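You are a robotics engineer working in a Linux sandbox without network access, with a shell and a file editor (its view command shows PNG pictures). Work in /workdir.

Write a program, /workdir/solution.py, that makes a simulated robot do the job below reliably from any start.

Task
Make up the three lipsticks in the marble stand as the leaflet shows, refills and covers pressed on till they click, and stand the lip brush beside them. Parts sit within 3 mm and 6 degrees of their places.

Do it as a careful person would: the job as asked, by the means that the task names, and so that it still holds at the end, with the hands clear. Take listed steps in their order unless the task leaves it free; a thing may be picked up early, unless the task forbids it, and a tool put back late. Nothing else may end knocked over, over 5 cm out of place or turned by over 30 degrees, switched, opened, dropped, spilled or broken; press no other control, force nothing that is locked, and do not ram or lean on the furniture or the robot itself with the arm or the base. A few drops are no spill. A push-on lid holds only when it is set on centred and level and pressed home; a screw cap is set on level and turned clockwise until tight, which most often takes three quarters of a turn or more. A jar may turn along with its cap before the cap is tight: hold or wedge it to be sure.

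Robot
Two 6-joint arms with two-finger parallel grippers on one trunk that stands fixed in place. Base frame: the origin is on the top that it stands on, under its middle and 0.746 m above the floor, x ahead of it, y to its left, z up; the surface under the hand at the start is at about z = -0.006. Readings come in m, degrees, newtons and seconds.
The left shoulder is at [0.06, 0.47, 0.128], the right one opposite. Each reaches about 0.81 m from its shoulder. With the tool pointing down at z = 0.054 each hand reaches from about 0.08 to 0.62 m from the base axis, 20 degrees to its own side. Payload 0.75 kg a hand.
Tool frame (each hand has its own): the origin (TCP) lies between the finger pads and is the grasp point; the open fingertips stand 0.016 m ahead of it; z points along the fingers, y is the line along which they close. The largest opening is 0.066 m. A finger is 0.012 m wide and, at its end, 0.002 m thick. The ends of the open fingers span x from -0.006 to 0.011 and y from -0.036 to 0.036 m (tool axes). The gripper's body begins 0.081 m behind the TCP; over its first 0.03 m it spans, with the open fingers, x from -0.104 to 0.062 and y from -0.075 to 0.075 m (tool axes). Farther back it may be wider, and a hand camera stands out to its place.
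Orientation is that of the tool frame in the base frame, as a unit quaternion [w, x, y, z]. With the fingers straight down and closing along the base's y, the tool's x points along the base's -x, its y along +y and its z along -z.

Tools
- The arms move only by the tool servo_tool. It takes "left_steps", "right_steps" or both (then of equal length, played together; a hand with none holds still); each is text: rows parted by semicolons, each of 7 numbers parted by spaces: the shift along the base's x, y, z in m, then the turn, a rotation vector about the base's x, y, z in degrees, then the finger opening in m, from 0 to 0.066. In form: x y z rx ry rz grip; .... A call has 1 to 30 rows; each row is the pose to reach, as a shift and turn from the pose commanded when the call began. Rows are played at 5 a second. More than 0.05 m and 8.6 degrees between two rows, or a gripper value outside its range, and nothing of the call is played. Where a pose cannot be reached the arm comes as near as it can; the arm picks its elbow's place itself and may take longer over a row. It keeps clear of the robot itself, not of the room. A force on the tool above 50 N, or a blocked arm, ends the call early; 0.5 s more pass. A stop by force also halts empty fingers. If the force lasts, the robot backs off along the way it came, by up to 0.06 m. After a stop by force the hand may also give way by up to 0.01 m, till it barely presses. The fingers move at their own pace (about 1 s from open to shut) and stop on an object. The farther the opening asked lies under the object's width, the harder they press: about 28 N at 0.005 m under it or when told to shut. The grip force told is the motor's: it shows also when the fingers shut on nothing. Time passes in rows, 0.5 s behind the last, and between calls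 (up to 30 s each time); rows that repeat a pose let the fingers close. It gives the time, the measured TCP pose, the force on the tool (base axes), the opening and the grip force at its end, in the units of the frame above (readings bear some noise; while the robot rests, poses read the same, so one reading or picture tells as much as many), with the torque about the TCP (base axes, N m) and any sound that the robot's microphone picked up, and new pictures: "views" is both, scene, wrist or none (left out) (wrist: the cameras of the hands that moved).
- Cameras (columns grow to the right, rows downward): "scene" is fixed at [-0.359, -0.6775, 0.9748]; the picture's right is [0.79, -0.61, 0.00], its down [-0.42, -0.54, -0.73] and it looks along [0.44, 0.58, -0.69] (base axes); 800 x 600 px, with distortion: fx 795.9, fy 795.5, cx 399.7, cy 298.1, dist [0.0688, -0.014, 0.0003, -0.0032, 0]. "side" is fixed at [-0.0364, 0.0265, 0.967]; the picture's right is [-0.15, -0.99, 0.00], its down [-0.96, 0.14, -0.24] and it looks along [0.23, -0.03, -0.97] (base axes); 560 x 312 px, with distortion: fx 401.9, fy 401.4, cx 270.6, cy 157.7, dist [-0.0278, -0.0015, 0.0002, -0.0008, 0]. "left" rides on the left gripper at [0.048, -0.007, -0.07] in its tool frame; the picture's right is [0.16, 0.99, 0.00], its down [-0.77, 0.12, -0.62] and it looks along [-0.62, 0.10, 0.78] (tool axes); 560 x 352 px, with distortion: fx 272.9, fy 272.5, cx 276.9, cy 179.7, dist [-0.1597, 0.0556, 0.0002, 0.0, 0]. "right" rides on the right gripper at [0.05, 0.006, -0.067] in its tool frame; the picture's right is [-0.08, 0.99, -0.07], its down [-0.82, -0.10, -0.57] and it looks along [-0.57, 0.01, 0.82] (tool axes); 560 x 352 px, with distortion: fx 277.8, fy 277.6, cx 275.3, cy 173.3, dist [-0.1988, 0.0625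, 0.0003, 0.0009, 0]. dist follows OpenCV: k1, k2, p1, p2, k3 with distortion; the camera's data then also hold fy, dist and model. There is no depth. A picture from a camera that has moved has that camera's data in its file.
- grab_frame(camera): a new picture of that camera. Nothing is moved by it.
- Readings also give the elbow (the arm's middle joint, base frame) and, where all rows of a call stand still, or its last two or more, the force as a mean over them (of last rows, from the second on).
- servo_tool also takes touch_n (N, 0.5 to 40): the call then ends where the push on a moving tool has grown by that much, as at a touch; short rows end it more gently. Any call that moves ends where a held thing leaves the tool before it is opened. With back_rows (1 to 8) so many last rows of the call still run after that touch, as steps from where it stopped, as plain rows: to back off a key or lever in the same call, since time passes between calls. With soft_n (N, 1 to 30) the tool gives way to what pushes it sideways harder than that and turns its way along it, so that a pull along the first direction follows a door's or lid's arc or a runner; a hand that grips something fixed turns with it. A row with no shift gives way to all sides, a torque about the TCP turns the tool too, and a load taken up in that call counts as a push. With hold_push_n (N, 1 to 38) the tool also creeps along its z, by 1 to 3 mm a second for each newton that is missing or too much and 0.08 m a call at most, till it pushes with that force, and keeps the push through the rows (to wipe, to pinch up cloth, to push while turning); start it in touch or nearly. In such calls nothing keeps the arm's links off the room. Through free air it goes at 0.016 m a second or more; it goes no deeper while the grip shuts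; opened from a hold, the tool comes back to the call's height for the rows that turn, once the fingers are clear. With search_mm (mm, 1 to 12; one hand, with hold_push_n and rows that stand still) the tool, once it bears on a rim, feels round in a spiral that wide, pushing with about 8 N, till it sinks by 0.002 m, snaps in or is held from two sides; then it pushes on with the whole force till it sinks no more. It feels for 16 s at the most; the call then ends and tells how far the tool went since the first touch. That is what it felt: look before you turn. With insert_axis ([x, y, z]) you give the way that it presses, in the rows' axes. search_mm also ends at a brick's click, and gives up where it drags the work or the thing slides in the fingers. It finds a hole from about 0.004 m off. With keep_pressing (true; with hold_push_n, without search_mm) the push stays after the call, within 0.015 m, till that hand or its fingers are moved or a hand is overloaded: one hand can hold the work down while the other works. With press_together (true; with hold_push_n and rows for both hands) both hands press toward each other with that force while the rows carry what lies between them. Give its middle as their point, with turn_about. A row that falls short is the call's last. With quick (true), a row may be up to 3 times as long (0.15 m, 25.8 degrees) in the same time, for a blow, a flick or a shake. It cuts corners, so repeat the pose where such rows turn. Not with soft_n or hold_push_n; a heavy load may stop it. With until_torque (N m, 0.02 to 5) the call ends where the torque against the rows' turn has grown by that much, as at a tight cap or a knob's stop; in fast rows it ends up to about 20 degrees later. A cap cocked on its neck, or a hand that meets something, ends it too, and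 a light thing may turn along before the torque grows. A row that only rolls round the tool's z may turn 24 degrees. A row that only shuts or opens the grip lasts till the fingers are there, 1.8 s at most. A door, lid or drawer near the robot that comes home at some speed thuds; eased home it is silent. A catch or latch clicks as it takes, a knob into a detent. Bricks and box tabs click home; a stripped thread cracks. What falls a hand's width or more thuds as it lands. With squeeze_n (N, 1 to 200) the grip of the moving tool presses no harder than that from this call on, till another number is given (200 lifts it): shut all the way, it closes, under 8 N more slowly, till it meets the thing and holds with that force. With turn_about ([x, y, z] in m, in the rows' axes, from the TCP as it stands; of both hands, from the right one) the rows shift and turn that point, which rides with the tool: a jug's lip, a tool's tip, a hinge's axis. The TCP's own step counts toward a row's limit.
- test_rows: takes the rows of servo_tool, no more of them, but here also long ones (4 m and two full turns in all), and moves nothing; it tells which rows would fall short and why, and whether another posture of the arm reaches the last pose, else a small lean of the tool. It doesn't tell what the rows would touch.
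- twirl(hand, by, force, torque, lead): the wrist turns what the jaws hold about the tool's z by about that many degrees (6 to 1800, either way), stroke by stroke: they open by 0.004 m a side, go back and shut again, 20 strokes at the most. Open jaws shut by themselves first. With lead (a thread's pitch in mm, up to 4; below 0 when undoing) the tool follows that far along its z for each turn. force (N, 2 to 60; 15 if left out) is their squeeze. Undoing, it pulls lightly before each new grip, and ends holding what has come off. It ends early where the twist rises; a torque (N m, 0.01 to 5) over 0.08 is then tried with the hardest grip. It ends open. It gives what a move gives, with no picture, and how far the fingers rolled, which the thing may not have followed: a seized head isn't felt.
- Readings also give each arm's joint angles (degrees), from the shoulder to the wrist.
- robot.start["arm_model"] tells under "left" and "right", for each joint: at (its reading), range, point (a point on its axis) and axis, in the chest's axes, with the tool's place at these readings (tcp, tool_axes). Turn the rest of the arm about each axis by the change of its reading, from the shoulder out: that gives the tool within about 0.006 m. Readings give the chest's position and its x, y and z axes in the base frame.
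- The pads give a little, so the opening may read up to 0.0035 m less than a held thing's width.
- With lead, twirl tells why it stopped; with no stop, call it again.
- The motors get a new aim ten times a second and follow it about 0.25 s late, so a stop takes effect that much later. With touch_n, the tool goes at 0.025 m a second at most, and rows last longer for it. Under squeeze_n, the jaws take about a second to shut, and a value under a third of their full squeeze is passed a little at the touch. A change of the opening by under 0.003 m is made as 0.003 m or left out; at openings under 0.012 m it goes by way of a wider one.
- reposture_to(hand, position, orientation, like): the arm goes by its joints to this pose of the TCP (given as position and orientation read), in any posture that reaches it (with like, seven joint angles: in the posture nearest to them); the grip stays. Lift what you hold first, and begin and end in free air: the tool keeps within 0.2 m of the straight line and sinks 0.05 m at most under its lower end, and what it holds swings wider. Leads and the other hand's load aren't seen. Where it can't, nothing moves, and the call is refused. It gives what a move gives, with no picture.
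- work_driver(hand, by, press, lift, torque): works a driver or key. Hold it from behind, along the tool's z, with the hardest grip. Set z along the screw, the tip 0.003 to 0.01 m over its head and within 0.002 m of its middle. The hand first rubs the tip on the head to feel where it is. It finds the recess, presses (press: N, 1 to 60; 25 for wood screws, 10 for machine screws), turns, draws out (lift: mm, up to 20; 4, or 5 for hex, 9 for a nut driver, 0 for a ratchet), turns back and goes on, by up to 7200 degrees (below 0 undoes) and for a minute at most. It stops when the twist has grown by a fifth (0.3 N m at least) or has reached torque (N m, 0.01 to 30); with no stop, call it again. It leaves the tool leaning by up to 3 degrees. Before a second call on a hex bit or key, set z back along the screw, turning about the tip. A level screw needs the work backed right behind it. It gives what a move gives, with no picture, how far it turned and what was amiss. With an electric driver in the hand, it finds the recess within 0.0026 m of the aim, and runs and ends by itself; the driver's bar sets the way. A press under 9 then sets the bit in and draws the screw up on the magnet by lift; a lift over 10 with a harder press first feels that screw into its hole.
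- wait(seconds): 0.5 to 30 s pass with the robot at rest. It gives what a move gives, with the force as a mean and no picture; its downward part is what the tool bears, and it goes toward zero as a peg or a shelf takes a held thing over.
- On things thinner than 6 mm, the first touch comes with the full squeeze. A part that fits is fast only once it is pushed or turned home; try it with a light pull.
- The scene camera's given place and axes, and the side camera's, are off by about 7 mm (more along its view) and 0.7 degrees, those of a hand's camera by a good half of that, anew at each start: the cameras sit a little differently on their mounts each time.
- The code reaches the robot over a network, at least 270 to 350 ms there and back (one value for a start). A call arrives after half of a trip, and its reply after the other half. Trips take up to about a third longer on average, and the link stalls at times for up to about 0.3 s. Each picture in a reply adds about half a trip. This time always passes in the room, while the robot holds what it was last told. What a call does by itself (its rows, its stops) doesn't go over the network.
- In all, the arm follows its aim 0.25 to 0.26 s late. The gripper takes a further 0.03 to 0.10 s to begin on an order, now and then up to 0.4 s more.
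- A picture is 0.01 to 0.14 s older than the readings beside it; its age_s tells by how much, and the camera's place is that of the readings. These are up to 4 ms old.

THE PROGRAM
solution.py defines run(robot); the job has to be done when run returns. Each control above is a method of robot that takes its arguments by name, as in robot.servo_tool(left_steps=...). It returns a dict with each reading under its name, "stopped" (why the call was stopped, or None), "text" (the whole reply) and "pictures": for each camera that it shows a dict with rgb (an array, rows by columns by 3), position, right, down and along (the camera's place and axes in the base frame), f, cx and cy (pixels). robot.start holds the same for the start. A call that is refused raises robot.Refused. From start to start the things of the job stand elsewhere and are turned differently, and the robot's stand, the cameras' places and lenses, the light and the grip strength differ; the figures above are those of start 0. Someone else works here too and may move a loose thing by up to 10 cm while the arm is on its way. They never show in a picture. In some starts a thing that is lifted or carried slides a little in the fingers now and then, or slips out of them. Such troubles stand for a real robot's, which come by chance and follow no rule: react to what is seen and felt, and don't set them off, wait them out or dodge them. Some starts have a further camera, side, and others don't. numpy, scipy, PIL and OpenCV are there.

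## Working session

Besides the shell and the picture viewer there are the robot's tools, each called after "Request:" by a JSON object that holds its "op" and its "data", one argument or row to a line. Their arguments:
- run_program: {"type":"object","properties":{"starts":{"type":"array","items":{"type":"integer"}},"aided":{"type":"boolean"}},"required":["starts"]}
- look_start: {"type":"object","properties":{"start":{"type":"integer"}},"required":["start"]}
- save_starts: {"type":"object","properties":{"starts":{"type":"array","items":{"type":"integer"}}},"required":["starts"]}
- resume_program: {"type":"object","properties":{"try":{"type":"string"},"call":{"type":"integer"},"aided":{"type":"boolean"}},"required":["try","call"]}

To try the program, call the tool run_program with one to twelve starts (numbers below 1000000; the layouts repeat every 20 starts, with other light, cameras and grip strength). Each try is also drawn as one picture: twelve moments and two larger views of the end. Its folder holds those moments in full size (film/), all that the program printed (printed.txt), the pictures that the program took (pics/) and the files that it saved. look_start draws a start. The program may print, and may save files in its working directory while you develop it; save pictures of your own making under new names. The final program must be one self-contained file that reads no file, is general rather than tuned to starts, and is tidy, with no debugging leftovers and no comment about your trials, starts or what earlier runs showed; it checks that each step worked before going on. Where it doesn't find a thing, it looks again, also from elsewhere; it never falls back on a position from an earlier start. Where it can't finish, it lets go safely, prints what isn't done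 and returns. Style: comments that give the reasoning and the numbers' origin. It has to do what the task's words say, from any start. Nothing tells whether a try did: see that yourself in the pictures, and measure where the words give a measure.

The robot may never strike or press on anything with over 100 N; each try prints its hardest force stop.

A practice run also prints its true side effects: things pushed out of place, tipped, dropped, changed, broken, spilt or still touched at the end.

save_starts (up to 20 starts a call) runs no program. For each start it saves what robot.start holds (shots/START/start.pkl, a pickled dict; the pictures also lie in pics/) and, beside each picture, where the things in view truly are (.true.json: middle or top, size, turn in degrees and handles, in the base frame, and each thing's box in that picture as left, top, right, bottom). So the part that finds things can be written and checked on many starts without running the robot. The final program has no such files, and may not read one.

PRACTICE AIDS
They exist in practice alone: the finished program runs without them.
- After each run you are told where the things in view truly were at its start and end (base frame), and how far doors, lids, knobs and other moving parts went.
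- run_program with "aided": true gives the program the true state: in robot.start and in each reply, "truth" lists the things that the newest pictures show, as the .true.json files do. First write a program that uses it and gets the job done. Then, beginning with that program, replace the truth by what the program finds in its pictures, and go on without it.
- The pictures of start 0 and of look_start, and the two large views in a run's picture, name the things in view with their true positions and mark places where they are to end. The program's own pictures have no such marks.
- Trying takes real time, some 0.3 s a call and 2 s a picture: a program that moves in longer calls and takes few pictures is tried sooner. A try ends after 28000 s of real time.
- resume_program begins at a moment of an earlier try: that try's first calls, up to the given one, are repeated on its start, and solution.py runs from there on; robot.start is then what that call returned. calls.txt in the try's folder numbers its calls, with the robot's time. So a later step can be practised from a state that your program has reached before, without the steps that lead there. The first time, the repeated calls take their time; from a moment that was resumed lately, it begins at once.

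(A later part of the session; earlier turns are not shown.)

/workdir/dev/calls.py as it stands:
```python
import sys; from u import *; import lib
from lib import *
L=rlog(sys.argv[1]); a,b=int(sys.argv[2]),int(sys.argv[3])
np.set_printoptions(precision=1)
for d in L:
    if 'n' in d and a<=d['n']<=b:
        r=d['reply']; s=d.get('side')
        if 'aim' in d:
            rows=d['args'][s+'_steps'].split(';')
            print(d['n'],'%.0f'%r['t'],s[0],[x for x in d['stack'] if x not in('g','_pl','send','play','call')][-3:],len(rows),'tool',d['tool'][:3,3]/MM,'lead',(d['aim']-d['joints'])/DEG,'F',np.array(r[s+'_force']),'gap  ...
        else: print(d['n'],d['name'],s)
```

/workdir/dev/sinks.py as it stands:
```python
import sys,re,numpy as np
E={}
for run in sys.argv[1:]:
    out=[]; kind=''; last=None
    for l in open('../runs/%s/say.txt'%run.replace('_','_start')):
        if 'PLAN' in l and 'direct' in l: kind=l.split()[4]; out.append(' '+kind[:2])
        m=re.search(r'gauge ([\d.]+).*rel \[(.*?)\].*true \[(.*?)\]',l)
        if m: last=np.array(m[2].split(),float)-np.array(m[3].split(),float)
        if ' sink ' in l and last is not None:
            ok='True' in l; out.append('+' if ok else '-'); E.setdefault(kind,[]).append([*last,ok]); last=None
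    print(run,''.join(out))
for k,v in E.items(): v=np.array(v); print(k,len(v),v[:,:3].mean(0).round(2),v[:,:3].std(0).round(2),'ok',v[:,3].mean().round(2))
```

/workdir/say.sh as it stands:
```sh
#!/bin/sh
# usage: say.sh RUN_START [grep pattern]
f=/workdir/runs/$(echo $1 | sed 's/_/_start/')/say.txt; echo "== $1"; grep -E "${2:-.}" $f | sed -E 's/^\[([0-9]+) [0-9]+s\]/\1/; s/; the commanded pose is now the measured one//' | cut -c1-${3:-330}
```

Request:
{"op": "run_program", "data": {
  "starts": [2,7,10,11,13,15,16,19,21,37],
  "aided": true
}}

```text
start 2: the program ran to its end; ended at 1851 s after 863 calls; force stops 0; side effects: none; picture: runs/013_start2/film.png
truly, at the start (base frame, m): marble lipstick stand middle [0.253, -0.047, 0.009], turned 137.0 degrees; lipstick case middle [0.359, 0.084, 0.017], turned -154.0 degrees; lipstick case middle [0.432, 0.127, 0.02], turned -130.0 degrees; lipstick case middle [0.306, 0.09, 0.014], turned -115.0 degrees; lip brush middle [0.418, -0.134, 0.053], turned 35.0 degrees; lipstick refill middle [0.37, -0.034, 0.002], turned 84.0 degrees; lipstick cover middle [0.254, -0.214, 0.013], turned 93.0 degrees; lipstick refill middle [0.442, 0.0, 0.026], turned -132.0 degrees; lipstick cover middle [0.191, -0.186, 0.012], turned 174.0 degrees; lipstick refill middle [0.434, -0.045, 0.026], turned -77.0 degrees; lipstick cover middle [0.396, -0.214, 0.013], turned -14.0 degrees; case board middle [0.325, 0.146, -0.003], turned -96.0 degrees; refill rack middle [0.43, -0.067, 0.004], turned -100.0 degrees; cover board middle [0.302, -0.22, -0.003], turned -96.0 degrees; lipstick leaflet middle [0.593, -0.014, 0.127], turned -94.0 degrees
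truly, at the end (base frame, m): marble lipstick stand middle [0.254, -0.047, 0.009], turned 137.0 degrees; lipstick case middle [0.299, -0.089, 0.028], turned -133.0 degrees; lipstick case middle [0.267, -0.059, 0.028], turned 137.0 degrees; lipstick case middle [0.235, -0.03, 0.028], turned -133.0 degrees; lip brush middle [0.206, -0.003, 0.057], turned -151.0 degrees; lipstick refill middle [0.299, -0.089, 0.059], turned 94.0 degrees; lipstick cover middle [0.299, -0.089, 0.066], turned -43.0 degrees; lipstick refill middle [0.267, -0.059, 0.059], turned -148.0 degrees; lipstick cover middle [0.267, -0.059, 0.066], turned -45.0 degrees; lipstick refill middle [0.235, -0.03, 0.059], turned 35.0 degrees; lipstick cover middle [0.235, -0.03, 0.066], turned -44.0 degrees; cover board middle [0.303, -0.219, -0.003], turned -96.0 degrees
Setback: a refill is not to be seen.
The three lipsticks are made up, and the brush stands beside them.
real 1604s

start 7: the program ran to its end; ended at 1687 s after 809 calls; force stops 0; side effects: none; picture: runs/013_start7/film.png
truly, at the start (base frame, m): marble lipstick stand middle [0.224, 0.116, 0.012], turned 32.0 degrees; lipstick case middle [0.2, 0.287, 0.023], turned -93.0 degrees; lipstick case middle [0.241, 0.231, 0.023], turned 142.0 degrees; lipstick case middle [0.161, 0.254, 0.017], turned 119.0 degrees; lip brush middle [0.363, 0.046, 0.056], turned -38.0 degrees; lipstick refill middle [0.412, 0.138, 0.005], turned -78.0 degrees; lipstick cover middle [0.416, -0.072, 0.015], turned 8.0 degrees; lipstick refill middle [0.426, 0.06, 0.005], turned 99.0 degrees; lipstick cover middle [0.221, -0.052, 0.015], turned 118.0 degrees; lipstick refill middle [0.372, 0.221, 0.005], turned -12.0 degrees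; lipstick cover middle [0.302, -0.09, 0.015], turned 39.0 degrees; refill rack middle [0.37, 0.113, 0.007], turned -96.0 degrees; lipstick leaflet middle [0.569, 0.173, 0.13], turned -84.0 degrees; cover board middle [0.315, -0.068, 0.0], turned -82.0 degrees; case board middle [0.275, 0.278, 0.0], turned -70.0 degrees
truly, at the end (base frame, m): marble lipstick stand middle [0.224, 0.11, 0.012], turned 31.0 degrees; lipstick case middle [0.171, 0.078, 0.031], turned 121.0 degrees; lipstick case middle [0.208, 0.1, 0.031], turned 121.0 degrees; lipstick case middle [0.245, 0.122, 0.031], turned 122.0 degrees; lip brush middle [0.279, 0.143, 0.06], turned 89.0 degrees; lipstick refill middle [0.171, 0.078, 0.062], turned 29.0 degrees; lipstick cover middle [0.171, 0.078, 0.069], turned -61.0 degrees; lipstick refill middle [0.208, 0.1, 0.062], turned -58.0 degrees; lipstick cover middle [0.208, 0.1, 0.069], turned 31.0 degrees; lipstick refill middle [0.245, 0.122, 0.062], turned 14.0 degrees; lipstick cover middle [0.245, 0.122, 0.069], turned 33.0 degrees; case board middle [0.277, 0.276, 0.0], turned -70.0 degrees
The three lipsticks are made up, and the brush stands beside them.
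real 1461s

start 10: the program ran to its end; ended at 2661 s after 1065 calls; force stops 0; side effects: none; picture: runs/013_start10/film.png
truly, at the start (base frame, m): marble lipstick stand middle [0.228, 0.058, 0.011], turned 59.0 degrees; lipstick case middle [0.244, 0.283, 0.022], turned -8.0 degrees; lipstick case middle [0.297, 0.177, 0.015], turned -91.0 degrees; lipstick case middle [0.407, 0.225, 0.022], turned -123.0 degrees; lip brush middle [0.388, -0.015, 0.054], turned 58.0 degrees; lipstick refill middle [0.45, 0.095, 0.003], turned -97.0 degrees; lipstick cover middle [0.226, -0.136, 0.014], turned -106.0 degrees; lipstick refill middle [0.393, 0.074, 0.028], turned -90.0 degrees; lipstick cover middle [0.181, -0.096, 0.014], turned 163.0 degrees; lipstick refill middle [0.366, 0.154, 0.003], turned 4.0 degrees; lipstick cover middle [0.356, -0.074, 0.013], turned 85.0 degrees; case board middle [0.33, 0.253, -0.001], turned -102.0 degrees; refill rack middle [0.391, 0.052, 0.006], turned -93.0 degrees; cover board middle [0.284, -0.111, -0.001], turned 85.0 degrees; lipstick leaflet middle [0.574, 0.012, 0.128], turned -94.0 degrees
truly, at the end (base frame, m): marble lipstick stand middle [0.228, 0.059, 0.011], turned 58.0 degrees; lipstick case middle [0.196, 0.006, 0.03], turned 148.0 degrees; lipstick case middle [0.218, 0.044, 0.03], turned -32.0 degrees; lipstick case middle [0.24, 0.079, 0.03], turned -122.0 degrees; lip brush middle [0.388, -0.017, 0.054], turned 58.0 degrees; lipstick refill middle [0.283, 0.214, 0.003], turned -95.0 degrees; lipstick cover middle [0.226, -0.136, 0.014], turned -106.0 degrees; lipstick refill middle [0.218, 0.044, 0.06], turned 132.0 degrees; lipstick cover middle [0.181, -0.096, 0.014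], turned 163.0 degrees; lipstick refill middle [0.24, 0.079, 0.06], turned 134.0 degrees; lipstick cover middle [0.356, -0.074, 0.013], turned 85.0 degrees; case board middle [0.33, 0.253, -0.001], turned -101.0 degrees
Setback: the fingers are held up over the red refill.
Setback: the fingers are held up over the red refill.
Setback: the fingers are held up over the red refill.
Setback: the fingers are held up over the red refill.
Setback: the fingers are held up over the red refill.
Setback: the fingers are held up over the red refill.
Setback: the fingers are held up over the red refill.
Setback: the fingers are held up over the red refill.
Setback: the fingers are held up over the red refill.
Setback: the fingers are held up over the red refill.
Not in place: red refill, navy cover, white cover, teal cover, black brush.
real 2068s

start 11: the program ran to its end; ended at 1772 s after 814 calls; force stops 0; side effects: none; picture: runs/013_start11/film.png
truly, at the start (base frame, m): marble lipstick stand middle [0.196, -0.027, 0.013], turned -28.0 degrees; lipstick case middle [0.174, 0.243, 0.024], turned 155.0 degrees; lipstick case middle [0.214, 0.193, 0.024], turned 162.0 degrees; lipstick case middle [0.286, 0.23, 0.024], turned 153.0 degrees; lip brush middle [0.328, -0.037, 0.052], turned 26.0 degrees; lipstick refill middle [0.325, 0.045, 0.028], turned 40.0 degrees; lipstick cover middle [0.272, -0.201, 0.017], turned 158.0 degrees; lipstick refill middle [0.373, -0.027, 0.006], turned 73.0 degrees; lipstick cover middle [0.192, -0.169, 0.017], turned 33.0 degrees; lipstick refill middle [0.324, 0.086, 0.028], turned 164.0 degrees; lipstick cover middle [0.313, -0.11, 0.01], turned -81.0 degrees; refill rack middle [0.326, 0.024, 0.008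], turned -88.0 degrees; lipstick leaflet middle [0.519, 0.005, 0.132], turned -90.0 degrees; cover board middle [0.238, -0.174, 0.002], turned -102.0 degrees; case board middle [0.232, 0.206, 0.002], turned -93.0 degrees
truly, at the end (base frame, m): marble lipstick stand middle [0.196, -0.027, 0.013], turned -29.0 degrees; lipstick case middle [0.147, 0.001, 0.03], turned 61.0 degrees; lipstick case middle [0.181, -0.018, 0.03], turned 61.0 degrees; lipstick case middle [0.216, -0.038, 0.03], turned -29.0 degrees; lip brush middle [0.247, -0.055, 0.056], turned 43.0 degrees; lipstick refill middle [0.147, 0.001, 0.058], turned 47.0 degrees; lipstick cover middle [0.147, 0.001, 0.064], turned -29.0 degrees; lipstick refill middle [0.181, -0.018, 0.058], turned 18.0 degrees; lipstick cover middle [0.181, -0.018, 0.064], turned -29.0 degrees; lipstick refill middle [0.216, -0.038, 0.058], turned -136.0 degrees; lipstick cover middle [0.216, -0.038, 0.064], turned -29.0 degrees; case board middle [0.232, 0.206, 0.002], turned -93.0 degrees; cover board middle [0.238, -0.174, 0.002], turned -102.0 degrees
The three lipsticks are made up, and the brush stands beside them.
real 1554s

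start 13: the program ran to its end; ended at 1825 s after 848 calls; force stops 0; side effects: none; picture: runs/013_start13/film.png
truly, at the start (base frame, m): marble lipstick stand middle [0.297, 0.001, 0.008], turned -83.0 degrees; lipstick case middle [0.314, 0.246, 0.019], turned 99.0 degrees; lipstick case middle [0.237, 0.185, 0.019], turned 87.0 degrees; lipstick case middle [0.259, 0.142, 0.012], turned 86.0 degrees; lip brush middle [0.407, -0.047, 0.052], turned -142.0 degrees; lipstick refill middle [0.442, 0.038, 0.025], turned -35.0 degrees; lipstick cover middle [0.447, -0.157, 0.011], turned 5.0 degrees; lipstick refill middle [0.425, -0.005, 0.025], turned -152.0 degrees; lipstick cover middle [0.225, -0.125, 0.01], turned -174.0 degrees; lipstick refill middle [0.46, 0.08, 0.025], turned 4.0 degrees; lipstick cover middle [0.356, -0.138, 0.025], turned 73.0 degrees; cover board middle [0.343, -0.141, -0.005], turned -84.0 degrees; case board middle [0.324, 0.222, -0.005], turned -89.0 degrees; refill rack middle [0.434, 0.016, 0.002], turned -112.0 degrees; lipstick leaflet middle [0.612, -0.009, 0.125], turned -95.0 degrees
truly, at the end (base frame, m): marble lipstick stand middle [0.297, 0.001, 0.008], turned -83.0 degrees; lipstick case middle [0.29, 0.063, 0.027], turned 97.0 degrees; lipstick case middle [0.295, 0.02, 0.027], turned 97.0 degrees; lipstick case middle [0.3, -0.024, 0.027], turned 6.0 degrees; lip brush middle [0.305, -0.064, 0.056], turned -69.0 degrees; lipstick refill middle [0.29, 0.063, 0.058], turned -8.0 degrees; lipstick cover middle [0.29, 0.063, 0.065], turned -173.0 degrees; lipstick refill middle [0.295, 0.02, 0.058], turned -20.0 degrees; lipstick cover middle [0.295, 0.02, 0.065], turned -173.0 degrees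; lipstick cover middle [0.3, -0.024, 0.065], turned 6.0 degrees; case board middle [0.324, 0.222, -0.005], turned -89.0 degrees
Setback: the purple refill is not home.
The three lipsticks are made up, and the brush stands beside them.
real 1585s

start 15: the program ran to its end; ended at 1991 s after 929 calls; force stops 0; side effects: none; picture: runs/013_start15/film.png
truly, at the start (base frame, m): marble lipstick stand middle [0.235, 0.014, 0.01], turned -131.0 degrees; lipstick case middle [0.333, 0.162, 0.021], turned 38.0 degrees; lipstick case middle [0.387, 0.175, 0.021], turned -76.0 degrees; lipstick case middle [0.392, 0.235, 0.021], turned 72.0 degrees; lip brush middle [0.371, -0.042, 0.051], turned 112.0 degrees; lipstick refill middle [0.369, 0.0, 0.026], turned 5.0 degrees; lipstick cover middle [0.216, -0.174, 0.014], turned -112.0 degrees; lipstick refill middle [0.426, 0.113, 0.003], turned 110.0 degrees; lipstick cover middle [0.153, -0.178, 0.013], turned -100.0 degrees; lipstick refill middle [0.367, 0.041, 0.026], turned 26.0 degrees; lipstick cover middle [0.339, -0.134, 0.014], turned 68.0 degrees; cover board middle [0.266, -0.153, -0.001], turned -100.0 degrees; refill rack middle [0.368, 0.02, 0.006], turned -87.0 degrees; case board middle [0.312, 0.204, -0.001], turned -96.0 degrees; lipstick leaflet middle [0.576, 0.085, 0.129], turned -97.0 degrees
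truly, at the end (base frame, m): marble lipstick stand middle [0.242, 0.003, 0.01], turned -133.0 degrees; lipstick case middle [0.281, 0.045, 0.028], turned -43.0 degrees; lipstick case middle [0.254, 0.015, 0.028], turned 47.0 degrees; lipstick case middle [0.227, -0.014, 0.028], turned -41.0 degrees; lip brush middle [0.202, -0.041, 0.054], turned 30.0 degrees; lipstick refill middle [0.281, 0.045, 0.056], turned 58.0 degrees; lipstick cover middle [0.281, 0.045, 0.063], turned -43.0 degrees; lipstick refill middle [0.254, 0.015, 0.056], turned 62.0 degrees; lipstick cover middle [0.254, 0.015, 0.063], turned -133.0 degrees; lipstick cover middle [0.227, -0.014, 0.063], turned -131.0 degrees; case board middle [0.312, 0.204, -0.001], turned -96.0 degrees
Setback: the stand has moved.
The three lipsticks are made up, and the brush stands beside them.
real 1746s

start 16: the program ran to its end; ended at 1861 s after 820 calls; force stops 0; side effects: none; picture: runs/013_start16/film.png
truly, at the start (base frame, m): marble lipstick stand middle [0.234, 0.017, 0.011], turned 46.0 degrees; lipstick case middle [0.273, 0.143, 0.022], turned 143.0 degrees; lipstick case middle [0.166, 0.167, 0.016], turned -156.0 degrees; lipstick case middle [0.29, 0.211, 0.022], turned 136.0 degrees; lip brush middle [0.389, -0.059, 0.055], turned -125.0 degrees; lipstick refill middle [0.415, 0.123, 0.003], turned -90.0 degrees; lipstick cover middle [0.334, -0.164, 0.014], turned 81.0 degrees; lipstick refill middle [0.38, -0.015, 0.028], turned -32.0 degrees; lipstick cover middle [0.186, -0.135, 0.012], turned -176.0 degrees; lipstick refill middle [0.371, 0.03, 0.028], turned 70.0 degrees; lipstick cover middle [0.255, -0.104, 0.012], turned 94.0 degrees; refill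 rack middle [0.375, 0.008, 0.006], turned -79.0 degrees; case board middle [0.289, 0.183, -0.001], turned -92.0 degrees; lipstick leaflet middle [0.568, 0.082, 0.128], turned -85.0 degrees; cover board middle [0.305, -0.157, -0.001], turned -86.0 degrees
truly, at the end (base frame, m): marble lipstick stand middle [0.229, 0.023, 0.011], turned 46.0 degrees; lipstick case middle [0.185, -0.021, 0.03], turned -45.0 degrees; lipstick case middle [0.216, 0.01, 0.03], turned -134.0 degrees; lipstick case middle [0.246, 0.041, 0.03], turned 47.0 degrees; lip brush middle [0.274, 0.07, 0.059], turned 121.0 degrees; lipstick refill middle [0.185, -0.021, 0.061], turned 55.0 degrees; lipstick cover middle [0.185, -0.021, 0.068], turned -46.0 degrees; lipstick refill middle [0.216, 0.01, 0.061], turned 98.0 degrees; lipstick cover middle [0.216, 0.01, 0.068], turned -44.0 degrees; lipstick refill middle [0.246, 0.041, 0.061], turned -122.0 degrees; lipstick cover middle [0.246, 0.041, 0.068], turned 48.0 degrees; case board middle [0.289, 0.183, -0.001], turned -92.0 degrees; cover board middle [0.306, -0.155, -0.001], turned -89.0 degrees
Setback: the navy cover is no longer where it was.
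The three lipsticks are made up, and the brush stands beside them.
real 1530s

start 19: the program ran to its end; ended at 2538 s after 1099 calls; force stops 0; side effects: none; picture: runs/013_start19/film.png
truly, at the start (base frame, m): marble lipstick stand middle [0.167, 0.012, 0.006], turned -94.0 degrees; lipstick case middle [0.114, 0.133, 0.01], turned 74.0 degrees; lipstick case middle [0.198, 0.137, 0.01], turned -51.0 degrees; lipstick case middle [0.286, 0.226, 0.016], turned -10.0 degrees; lip brush middle [0.304, -0.032, 0.045], turned 50.0 degrees; lipstick refill middle [0.288, 0.006, 0.021], turned -75.0 degrees; lipstick cover middle [0.326, -0.153, 0.009], turned -7.0 degrees; lipstick refill middle [0.349, 0.092, -0.001], turned -96.0 degrees; lipstick cover middle [0.128, -0.106, 0.008], turned 89.0 degrees; lipstick refill middle [0.272, 0.043, 0.021], turned -11.0 degrees; lipstick cover middle [0.25, -0.171, 0.009], turned 87.0 degrees; lipstick leaflet middle [0.492, 0.077, 0.124], turned -88.0 degrees; refill rack middle [0.28, 0.025, 0.001], turned -66.0 degrees; case board middle [0.215, 0.213, -0.005], turned -85.0 degrees; cover board middle [0.231, -0.154, -0.005], turned -92.0 degrees
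truly, at the end (base frame, m): marble lipstick stand middle [0.168, 0.009, 0.006], turned -95.0 degrees; lipstick case middle [0.172, 0.065, 0.023], turned 175.0 degrees; lipstick case middle [0.169, 0.026, 0.023], turned -95.0 degrees; lipstick case middle [0.166, -0.013, 0.023], turned 175.0 degrees; lip brush middle [0.163, -0.049, 0.049], turned 49.0 degrees; lipstick refill middle [0.172, 0.065, 0.051], turned 161.0 degrees; lipstick cover middle [0.172, 0.065, 0.057], turned -95.0 degrees; lipstick refill middle [0.169, 0.026, 0.051], turned 10.0 degrees; lipstick cover middle [0.169, 0.026, 0.057], turned -6.0 degrees; lipstick refill middle [0.166, -0.013, 0.051], turned -23.0 degrees; lipstick cover middle [0.166, -0.013, 0.057], turned -5.0 degrees; case board middle [0.214, 0.214, -0.005], turned -85.0 degrees
Setback: the red refill is not home.
Setback: the pink refill is not home.
Setback: the white cover is no longer where it was.
The three lipsticks are made up, and the brush stands beside them.
real 2114s

start 21: the program ran to its end; ended at 1840 s after 848 calls; force stops 0; side effects: none; picture: runs/013_start21/film.png
truly, at the start (base frame, m): marble lipstick stand middle [0.17, 0.019, 0.01], turned 39.0 degrees; lipstick case middle [0.377, 0.161, 0.015], turned -166.0 degrees; lipstick case middle [0.304, 0.221, 0.021], turned 35.0 degrees; lipstick case middle [0.169, 0.131, 0.015], turned -89.0 degrees; lip brush middle [0.331, -0.052, 0.056], turned 57.0 degrees; lipstick refill middle [0.388, 0.048, 0.002], turned -104.0 degrees; lipstick cover middle [0.231, -0.151, 0.013], turned -102.0 degrees; lipstick refill middle [0.382, -0.05, 0.002], turned 70.0 degrees; lipstick cover middle [0.168, -0.176, 0.013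], turned 47.0 degrees; lipstick refill middle [0.307, 0.056, 0.002], turned 91.0 degrees; lipstick cover middle [0.301, -0.181, 0.013], turned -5.0 degrees; refill rack middle [0.339, 0.018, 0.005], turned -97.0 degrees; lipstick leaflet middle [0.529, 0.004, 0.127], turned -94.0 degrees; case board middle [0.245, 0.191, -0.003], turned -91.0 degrees; cover board middle [0.227, -0.158, -0.003], turned -85.0 degrees
truly, at the end (base frame, m): marble lipstick stand middle [0.171, 0.022, 0.01], turned 39.0 degrees; lipstick case middle [0.12, -0.018, 0.03], turned 39.0 degrees; lipstick case middle [0.155, 0.01, 0.03], turned 129.0 degrees; lipstick case middle [0.191, 0.038, 0.03], turned 129.0 degrees; lip brush middle [0.223, 0.064, 0.06], turned -41.0 degrees; lipstick refill middle [0.12, -0.018, 0.063], turned -32.0 degrees; lipstick cover middle [0.12, -0.018, 0.07], turned -52.0 degrees; lipstick refill middle [0.155, 0.01, 0.063], turned -8.0 degrees; lipstick cover middle [0.155, 0.01, 0.07], turned -52.0 degrees; lipstick refill middle [0.191, 0.038, 0.063], turned 54.0 degrees; lipstick cover middle [0.191, 0.038, 0.07], turned -53.0 degrees; case board middle [0.245, 0.191, -0.003], turned -91.0 degrees; cover board middle [0.227, -0.157, -0.003], turned -85.0 degrees
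The three lipsticks are made up, and the brush stands beside them.
real 1591s

start 37: the program ran to its end; ended at 1585 s after 757 calls; force stops 0; side effects: none; picture: runs/013_start37/film.png
truly, at the start (base frame, m): marble lipstick stand middle [0.157, -0.038, 0.007], turned 23.0 degrees; lipstick case middle [0.269, 0.198, 0.012], turned 153.0 degrees; lipstick case middle [0.367, 0.182, 0.012], turned -159.0 degrees; lipstick case middle [0.234, 0.126, 0.018], turned -118.0 degrees; lip brush middle [0.32, -0.104, 0.053], turned 91.0 degrees; lipstick refill middle [0.376, -0.02, -0.001], turned 77.0 degrees; lipstick cover middle [0.31, -0.191, 0.01], turned -38.0 degrees; lipstick refill middle [0.29, 0.033, -0.001], turned 70.0 degrees; lipstick cover middle [0.152, -0.186, 0.01], turned -82.0 degrees; lipstick refill middle [0.286, -0.037, -0.001], turned 80.0 degrees; lipstick cover middle [0.205, -0.194, 0.01], turned 90.0 degrees; refill rack middle [0.328, -0.033, 0.002], turned -96.0 degrees; lipstick leaflet middle [0.506, -0.059, 0.124], turned -98.0 degrees; case board middle [0.282, 0.133, -0.006], turned -98.0 degrees; cover board middle [0.206, -0.189, -0.006], turned -104.0 degrees
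truly, at the end (base frame, m): marble lipstick stand middle [0.157, -0.036, 0.007], turned 23.0 degrees; lipstick case middle [0.098, -0.061, 0.027], turned -157.0 degrees; lipstick case middle [0.139, -0.044, 0.027], turned -67.0 degrees; lipstick case middle [0.181, -0.026, 0.027], turned 113.0 degrees; lip brush middle [0.22, -0.01, 0.058], turned 146.0 degrees; lipstick refill middle [0.098, -0.061, 0.06], turned 70.0 degrees; lipstick cover middle [0.098, -0.061, 0.067], turned -68.0 degrees; lipstick refill middle [0.139, -0.044, 0.06], turned 24.0 degrees; lipstick cover middle [0.139, -0.044, 0.067], turned 23.0 degrees; lipstick refill middle [0.181, -0.026, 0.06], turned -85.0 degrees; lipstick cover middle [0.181, -0.026, 0.067], turned -67.0 degrees; cover board middle [0.206, -0.189, -0.006], turned -104.0 degrees
The three lipsticks are made up, and the brush stands beside them.
real 1415s
```

```bash
cd /workdir; for s in 2 7 10 11 13 15 16 19 21 37; do echo -n "$s: "; grep ' press ' runs/013_start$s/say.txt | awk '{printf "%s g%s n%d %s | ", substr($4,1,1),$6,(NF-6)/3-1,$NF}'; echo; done; grep -h 'press False' runs/013_start{13,19}/say.txt | cut -c1-260; (cd dev; python sinks.py 013_{2,7,10,11,13,15,16,19,21,37}); ./say.sh 013_10 'refill|look|PRINT' 120 | sed -n 7,22p
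```

```text
2: T g12.0 n6 -4.1]F26 | T g14.0 n2 -1.0]F18 | T g12.0 n3 -2.4]F15 | T g23.9 n5 0.6]F27 | T g1.2 n4 -1.3]F26 | T g23.8 n5 -0.4]F30 | 
7: T g12.2 n7 -4.4]F27 | T g13.8 n7 0.2]F26 | T g11.2 n7 -1.8]F26 | T g23.7 n6 -0.3]F25 | T g0.0 n6 -1.1]F24 | T g23.7 n4 -0.4]F22 | 
10: T g11.2 n1 -1.3]F9 | T g13.7 n3 -1.4]F12 | 
11: T g10.9 n6 -2.1]F24 | T g12.3 n5 0.0]F26 | T g10.9 n2 -1.1]F14 | T g21.0 n6 -0.3]F31 | T g0.7 n0 0.0]F10 | T g21.0 n2 -0.9]F11 | 
13: T g12.0 n3 -1.2]F16 | T g14.1 n3 -0.3]F15 | F g15.0 n2 -9.4]F3 | T g12.2 n3 -1.1]F16 | T g23.9 n6 0.1]F27 | T g0.0 n5 -1.8]F25 | T g23.9 n7 -1.6]F28 | 
15: T g10.2 n4 -1.4]F22 | T g12.6 n4 0.6]F20 | T g10.7 n4 -1.4]F20 | T g21.8 n4 -0.2]F18 | T g0.0 n3 -1.7]F19 | T g21.6 n6 -0.5]F26 | 
16: T g12.0 n0 0.0]F3 | T g14.0 n1 -0.1]F7 | T g23.7 n3 -0.5]F18 | T g0.7 n3 -1.3]F18 | T g23.7 n3 -0.3]F18 | 
19: F g13.3 n2 -7.3]F5 | F g13.3 n2 -7.7]F6 | T g10.4 n3 -1.3]F16 | T g12.2 n3 0.9]F16 | T g21.2 n4 0.2]F23 | T g0.0 n2 -0.9]F15 | T g21.2 n6 -1.4]F27 | 
21: T g12.5 n0 0.0]F8 | T g14.3 n1 0.8]F10 | T g15.4 n1 -2.3]F6 | T g24.6 n6 1.4]F27 | T g0.0 n5 -1.3]F23 | T g24.6 n7 0.6]F31 | 
37: T g12.4 n2 -1.2]F11 | T g14.6 n1 0.2]F10 | T g24.7 n5 -0.7]F23 | T g0.0 n5 -1.5]F31 | T g24.7 n5 0.3]F26 | 
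[447 1010s]  press False gap 15.0 [0.0 0.0 0.0]F5 P[-0.6 -1.2 -4.8]F4 P[-0.8 -2.3 -9.4]F3
[354 837s]  press False gap 13.3 [0.0 0.0 0.0]F4 P[-0.6 1.8 -5.4]F3 P[-0.5 2.4 -7.3]F5
[482 1147s]  press False gap 13.3 [0.0 0.0 0.0]F7 P[0.0 -1.3 -3.4]F5 P[-0.2 -3.2 -7.7]F6
013_2  ca+ ca+ ca+ re+ re+ re+ co+---+ co++ co++ br+
013_7  ca+ ca+ ca+ re+ re+ re-+ co+--+ co++ co++ br+
013_10  ca+ ca+ ca+ re re+ re re+ re re re re re re re re
013_11  ca+ ca-+ ca+ re+ re+ re+ co++ co++ co++ br+
013_13  ca+ ca+ ca+ re+ re+ re+ re+ co++ co+-+ co++ br+
013_15  ca+ ca+ ca+ re+ re----+ re+ co++ co+--+ co co++ br+
013_16  ca+ ca+ ca+ re+ re+ re+ co++ co++ co co++ br+
013_19  ca+ ca+ ca--+ re+ re+ re+ re+ re+ co++ co++ co++ br+
013_21  ca+ ca+ ca+ re+ re--+ re+ co+--+ co++ co++ br+
013_37  ca+ ca+ ca+ re+ re+ re+ co++ co++ co+-+ br+
case 33 [ 0.08 -0.01  0.35] [0.62 0.51 0.62] ok 0.91
refill 39 [-0.25 -0.1   0.54] [0.63 0.54 0.58] ok 0.82
cover 65 [-0.    0.07  0.52] [0.51 0.61 0.57] ok 0.83
brush 9 [-0.14  0.1   1.  ] [0.5  0.42 0.36] ok 1.0
282 inspect refill [361.9 154.5 3.0] 0.78 [0.4 -0.2 -0.4] lean 90 (0.47 0.42 0.24)
282 PLAN red refill MOVE left c2.9 lean 0 5 w15
288  look 0.54 [-0.3 -0.8 -0.2 -0.0 -0.0 -0.2]
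310 inspect red refill [279.8 218.4 5.7] 0.78 [0.2 -4.1 -3.2] lean 90 (0.91 0.13 0.23)
310 PLAN red refill direct left c5.3 lean 50 40 w15
314  look 0.63 [0.9 -0.3 -0.1 0.0 -0.0 -0.7]
319 PRINT Setback: the fingers are held up over the red refill.
376 inspect refill [388.3 74.3 25.6] 0.80 [0.0 0.2 0.1] lean 0 (0.67 0.19 0.34)
384 inspect refill [279.4 214.3 2.3] 0.76 [0.2 -0.5 -0.5] lean 90 (1.10 0.23 0.18)
392 inspect refill [361.5 154.4 2.5] 0.72 [0.3 -0.0 -1.0] lean 89 (0.55 0.51 0.21)
392 PLAN purple refill direct left c11.2 lean 39 50 w15
396  look 0.66 [1.0 -0.3 -0.2 -0.0 -0.0 -0.2]
439  look 0.74 [-0.4 -0.7 -0.2 0.0 0.0 -1.0]
450 PLAN red refill direct left c5.4 lean 50 40 w15
453  look 0.62 [0.8 -0.1 -0.0 0.0 -0.0 -0.1]
458 PRINT Setback: the fingers are held up over the red refill.
```

```bash
cd /workdir && ls && ls src dev runs | head -120 && wc -l src/*.py && cd dev && python calls.py 013_10 310 322
```

```text
build.sh
dev
mk.sh
pics
runs
say.sh
shots
solution.py
src
start0
truth.txt
v
dev:
base0.py
calls.py
e.py
e1.py
e2.py
e3.py
e4.py
e5.py
e6.py
ed.py
g.py
gdata.py
geval.py
gshow.py
hook.py
leaf.py
lib.py
mock0.py
moves.py
sinks.py
snaps.py
t.py
t1.py
t10.py
t11.py
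t12.py
t13.py
t14.py
t15.py
t16.py
t17.py
t18.py
t19.py
t2.py
t20.py
t21.py
t22.py
t23.py
t24.py
t25.py
t26.py
t27.py
t28.py
t29.py
t3.py
t30.py
t31.py
t32.py
t33.py
t34.py
t35.py
t4.py
t5.py
t6.py
t7.py
t8.py
t9.py
u.py
x_sync.py

runs:
003_start5
004_start22
004_start5
005_start13
005_start30
005_start5
007_start0
007_start1
007_start12
007_start14
007_start17
007_start2
007_start3
007_start5
007_start7
007_start8
008_start2
008_start5
009_start13
009_start5
009_start9
010_start0
010_start2
010_start3
010_start5
011_start5
012_start0
012_start1
012_start12
012_start14
012_start17
012_start18
012_start2
012_start4
012_start6
012_start7
012_start8
012_start9
013_start10
013_start11
013_start13
013_start15
013_start16
013_start19
013_start2
013_start21
013_start37
013_start7

src:
10_geometry.py
20_kinematics.py
30_shapes.py
35_measures.py
40_pictures.py
45_fitting.py
50_stand.py
52_parts.py
    95 src/10_geometry.py
    68 src/20_kinematics.py
   160 src/30_shapes.py
   101 src/35_measures.py
   105 src/40_pictures.py
   141 src/45_fitting.py
    60 src/50_stand.py
   185 src/52_parts.py
    44 src/53_leaflet.py
    61 src/55_calibration.py
   178 src/60_arm.py
   194 src/65_room.py
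   186 src/70_survey.py
   120 src/75_plan.py
    93 src/80_handling.py
   191 src/85_inserting.py
   132 src/90_job.py
  2114 total
310 grab_frame left
311 757 l ['come_down', 'travel', 'follow'] 20 tool [305.2 194.4 104.3] lead [ 0.  -1.3  0.3  0.5 -0.6  0. ] F [ 1.8 -4.2 -0.1] gap 26.7   
312 759 l ['come_down', 'travel', 'follow'] 7 tool [273.1 213.9  90.5] lead [ 0.  -0.6  0.1  0.9 -0.4 -0.7] F [ 1.2 -4.2 -1.5] gap 26.7   
313 761 l ['reach', 'come_down', 'follow'] 4 tool [273.6 211.7  55.5] lead [ 0.1  0.3  0.2  0.8 -0.3 -0.6] F [ 0.1 -0.9  2. ] gap 26.7   
314 grab_frame left
315 764 l ['reach', 'settle', 'creep'] 6 tool [274.2 214.4  37.4] lead [ 0.1  0.   0.2  0.8 -0.2 -0.7] F [-0.7 -0.7  1.4] gap 26.7   
316 766 l ['reach', 'settle', 'creep'] 7 tool [275.8 212.1  18.3] lead [ 0.   0.7  0.3  0.3 -0.6 -2. ] F [ 0.2  0.4 11.7] gap 26.7   
317 767 l ['reach', 'settle', 'creep'] 4 tool [276.1 211.7  18.2] lead [ 0.   0.8  0.4 -0.4 -0.7 -1.6] F [ 0.9  1.1 17.2] gap 26.7   
318 769 l ['reach', 'settle', 'creep'] 4 tool [276.2 211.8  18.2] lead [ 0.   1.   0.5 -0.6 -0.9 -1.7] F [ 0.3  3.  18.5] gap 26.7   
319 771 l ['reach', 'settle', 'creep'] 4 tool [276.3 211.6  18.1] lead [ 0.   1.1  0.7 -0.6 -1.1 -2. ] F [-0.4  3.8 22.1] gap 26.7   
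320 772 l ['back_off', 'relax', 'press'] 2 tool [276.3 210.4  18.6] lead [-0.   0.2  0.2 -0.3 -0.5 -1.5] F [-0.5  0.3 10.5] gap 26.7   
321 774 l ['run', 'back_off', 'set_fingers'] 2 tool [276.3 211.   18.8] lead [ 0.1  0.2  0.2 -0.1 -0.7 -1.5] F [ 0.6 -1.5  0.1] gap 34.9   
322 777 l ['back_off', 'rise', 'follow'] 11 tool [274.5 211.6  86.1] lead [-0.  -0.8 -0.4  0.8  0.2 -0.8] F [ 0.5 -0.8 -3.1] gap 34.9   
```

```bash
cd /workdir && cat src/75_plan.py src/80_handling.py
```

```text
# ---------------------------------------------------------------------------
# Choosing a grasp. A lying part needs a quarter turn: the hand leans one way
# when it picks the part up and the other way when it sets it in.
# ---------------------------------------------------------------------------

# Where a part may be held: height along it and its width there (mm), best first.
# A refill is held by its sleeve, or by its stem if only to be moved; never by its wax.
HOLDS = {"case": [(3, 24)], "cover": [(13, 24), (3, 24)], "refill": [(-1, 15)],
         "brush": [(-8, 11.6), (8, 11.6)]}
MOVING_HOLDS = {**HOLDS, "refill": [(-1, 15), (-17, 11)], "cover": [(0, 24), (13, 24), (-13, 24)]}
# Turns about its own axis that leave a part the same; for round ones a choice of them.
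SPINS = {"case": 4, "cover": 4, "refill": 30, "brush": 30}
RELEASE = 3 * MM    # by this much each finger opens to let go


@dataclass
class Plan:
    cost: float
    arm: Arm = None
    grip: np.ndarray = None     # the tool's pose in the part's frame
    width: float = None
    opening: float = None       # on the way down to the part
    goal: np.ndarray = None     # the part's pose when it is let go


def spins_of(part, first=0.0):
    return np.array([pose(axes=rot_z(first + heading(spoke))) for spoke in spokes(SPINS[part.kind])])


def pose_costs(room, arm, part, tools, opening, floor):
    """How awkward each tool pose is; infinite if the hand can't come down into it."""
    flat = tools.reshape(-1, 4, 4)
    joints = arm.joints_for(flat)
    raised = shifted(flat, (HALF_LENGTH[part.kind] + 35) * MM * UP)
    margins = np.minimum(joint_margin(joints), joint_margin(arm.joints_for(raised)))
    leans = np.arccos(np.clip(-flat[:, 2, 2], -1, 1))
    costs = np.full(len(flat), np.inf)
    # Fingers that close at more than 30 degrees to the level don't get round a lying part.
    able = (margins > 2 * DEG) & (leans < 71 * DEG) & (abs(flat[:, 2, 1]) < 0.5)
    if able.any():
        balls = np.array([arm.balls(q, opening, bare=True) for q in joints[able]])
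        swept = np.concatenate([balls + [0, 0, up * MM, 0] for up in (0, 15)], axis=1)
        things = room.things(but=part) + room.bounds
        # A finger's sloping back may ease the rack or a lying part aside by a few mm. If there
        # is no other way, it may glide down the stand or the leaflet: the arm is soft sideways.
        light = [t for t in things if t.kind == "rack" or t in room.loose and lean(t.pose) > 60 * DEG]
        heavy = [room.stand, room.leaflet]
        rest = [t for t in things if t not in light + heavy]
        gaps = np.array([clearance(swept, group, 8 * MM) for group in (light, heavy, rest)]).T / MM
        height = lowest(balls) - floor
        awkward = (((2 - gaps / 4) ** 2).sum(1) + 20 * (gaps[:, 1] < 1) + ramp(height, 4 * MM, 0)
                   + leans[able] + (leans[able] / (50 * DEG)) ** 4 + 3 * abs(flat[able, 2, 1])
                   + ramp(margins[able], 15 * DEG, 0))
        costs[able] = np.where((gaps > [-6, -6, 1]).all(1) & (height > 0.5 * MM), awkward, np.inf)
    return costs.reshape(tools.shape[:-2])


def plan_moves(room, part, starts, goals, holds):
    """For each pair of a start and a goal pose, the best way between them with one grasp."""
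    floor = max(room.table, min(part.at(starts[0]).skin[:, 2].min() - 2 * MM, room.table + BOARD * MM))
    # One of the spins closes the fingers level on a lying round part.
    spins = spins_of(part, heading(starts[0][2, :2]) if SPINS[part.kind] > 4 else 0)
    starts, goals = np.array(starts)[:, None], np.array(goals)[:, None]
    best = {pair: Plan(np.inf) for pair in np.ndindex(len(starts), len(goals))}
    for arm, (rank, hold), tilt in itertools.product(
            room.arms, enumerate(holds[part.kind]), np.arange(-180, 180, 10) * DEG):
        height, width = np.multiply(hold, part.size * MM)
        grips = spins @ pose(height * UP, pointing_down(0, tilt)) @ pose(-PINCH)
        places = pose_costs(room, arm, part, goals @ grips, width + 2 * RELEASE, room.table)
        # The fingers come down 6 mm from the part or, where it is cramped, 3 mm.
        for cramped, opening in enumerate((width + 12 * MM, width + 6 * MM)) if places.min() < np.inf else ():
            picks = pose_costs(room, arm, part, starts @ grips, opening, floor)
            for (i, j), rival in best.items():
                cost = (picks[i].min() + places[j].min() + cramped + 0.3 * rank
                        + 3 * length(arm.shoulder - starts[i, 0, :3, 3]))
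                if cost < rival.cost:
                    grip = grips[picks[i].argmin()]
                    best[i, j] = Plan(cost, arm, grip, width, opening,
                                      goals[j, 0] @ grips[places[j].argmin()] @ inverse(grip))
    return list(best.values())


def resting_poses(room, part, tilt):
    """The part at this tilt, turned various ways, on a free spot to either side of the stand."""
    spots = lattice(np.arange(0.12, 0.45, 0.02), np.arange(-0.3, 0.31, 0.02), [room.table + 15 * MM], [0])
    free = clearance(spots[:, None], room.things(but=part))
    poses = []
    for arm in room.arms:
        wish = (2 * room.stand.place + arm.shoulder) / 3 + [0.08, 0, 0]
        spot = spots[np.argmax(free - 0.2 * length(spots[:, :2] - wish[:2])), :3]
        for yaw in np.arange(0, 360, 45) * DEG:
            rest = pose(spot, rot_z(yaw) @ rot_y(tilt))
            poses.append(shifted(rest, (room.table - part.at(rest).skin[:, 2].min()) * UP))
    return poses


def choose_plan(room, part, seat):
    """The next move of the part, and whether that brings it to its seat. Where it
    lies badly for that, it is first laid down better."""
    direct, = plan_moves(room, part, [part.pose], [seat], HOLDS)
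    # A quarter turn in the open costs about 6, and a detour 3 at the least.
    if direct.cost < 8.5:
        return direct, True
    stands = SPINS[part.kind] == 4 and lean(part.pose) < 45 * DEG
    rests = resting_poses(room, part, 0 if stands else np.pi / 2)
    legs = zip(plan_moves(room, part, [part.pose], rests, MOVING_HOLDS),
               plan_moves(room, part, rests, [seat], HOLDS))
    first, second = min(legs, key=lambda pair: pair[0].cost + pair[1].cost)
    if min(direct.cost, first.cost + second.cost) == np.inf:
        raise Trouble(f"no hand gets at the {part}")
    return (direct, True) if direct.cost < first.cost + second.cost else (first, False)


def best_goal(room, arm, goals):
    """Of these poses for the part in the hand, the one that suits the present grip best, or None."""
    poses = (np.array(goals)[:, None] @ spins_of(arm.load)).reshape(-1, 4, 4)
    costs = pose_costs(room, arm, arm.load, poses @ inverse(arm.load.pose), arm.gap + 2 * RELEASE, room.table)
    return poses[costs.argmin()] if costs.min() < np.inf else None


# ---------------------------------------------------------------------------
# Picking a part up and putting it down
# ---------------------------------------------------------------------------

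def clear_height(part, tool):
    """How far the hand has to rise from this pose for its fingertips to clear the part."""
    return part.skin[:, 2].max() - carry(tool, PINCH)[2] + 10 * MM


def last_look(room, arm, part):
    """The part as the hand sees it just before it takes hold."""
    pictures = [arm.picture()]
    refit_rack(room, pictures, part.place)
    seen = fit(part, pictures, doubt_of(1.5, 0.5, 0, 3), room.things(but=part))
    if seen.edge_match < GOOD_PART or length(seen.place - part.place) > 5 * MM:
        raise Trouble(f"the {part} is no longer where it was")
    return seen


def sidestep(room, arm, part, grasp):
    """The least shift along the line of closing that gets the fingertips 3 mm clear of other things."""
    balls = arm.balls(arm.joints_for(grasp), arm.opening)
    shifts = np.outer(sorted(range(-8, 9), key=abs), grasp[:, 1] * [1, 1, 0, 0]) * MM
    gaps = clearance(balls[balls[:, 3] == 0] + shifts[:, None], room.things(but=part), 3 * MM)
    return shifts[gaps.argmax(), :3]


def reach(room, part, plan):
    """Bring the open fingers round the part. Returns the part as it was last seen."""
    arm = plan.arm
    room.park(room.other(arm))
    arm.opening = plan.opening
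    # From 35 mm up, the camera has the part in sight however the hand leans.
    over = max(35 * MM, clear_height(part, part.pose @ plan.grip))
    room.come_down(arm, shifted(part.pose @ plan.grip, over * UP))
    seen = last_look(room, arm, part)
    grasp = seen.pose @ plan.grip
    aside = sidestep(room, arm, part, grasp) * (lean(part.pose) > 60 * DEG)
    arm.settle(shifted(grasp, aside + (over - 10 * MM) * UP), 2 * MM)
    if aside.any():
        # The fingertip would land on the rack or the stand. So it dips in beside
        # them, to just over the lying part, and eases them aside from there.
        dip = shifted(grasp, (plan.width / 2 + 3 * MM) * UP)
        arm.settle(shifted(dip, aside))
        arm.settle(dip)
    if not arm.settle(grasp):
        raise Trouble(f"the fingers are held up over the {part}")
    return seen


def pick_up(room, part, plan):
    arm = plan.arm
    seen = reach(room, part, plan)
    arm.set_fingers(0)
    # The gap reads up to 3.5 mm under a held thing's width.
    if not -4.5 * MM < arm.gap - plan.width < 3.5 * MM:
        raise Trouble(f"the fingers missed the {part}")
    # Closing centres the part between the fingers and squares it to them.
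    meant = inverse(plan.grip)
    off = twist_between(meant, inverse(arm.tool) @ seen.pose) * [1, 0, 1, 0, 1, 0]
    arm.load, arm.load_gap = part.at(nudged(meant, off)), arm.gap
    room.loose.remove(part)
    arm.creep(shifted(seen.pose @ plan.grip, (RACK_DEPTH + 6) * MM * UP))
    room.rise(arm)


def draw_off(room, arm, part):
    """Open the fingers and draw them up off the part."""
    arm.relax()
    wide = arm.gap + 16 * MM
    roomy = clearance(arm.balls(arm.joints, wide), room.things(but=part)) > 2 * MM
    arm.set_fingers(wide if roomy else arm.gap + MM + 2 * RELEASE)
    arm.creep(shifted(arm.tool, clear_height(part, arm.tool) * UP))
    room.rise(arm)


def let_go(room, arm, where):
    """Leave the held part, which is at this pose. Returns it."""
    part, arm.load = arm.load.at(where), None
    room.loose.append(part)
    draw_off(room, arm, part)
    return part


def lay_down(room, arm, goal):
    """Leave the held part on the table at this pose. On a board, the arm gives way by its height."""
    tool = goal @ inverse(arm.load.pose)
    room.come_down(arm, shifted(tool, 25 * MM * UP))
    arm.settle(shifted(tool, (BOARD + 3) * MM * UP), 2 * MM)
    arm.creep(tool)
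    return let_go(room, arm, arm.held.pose)
```

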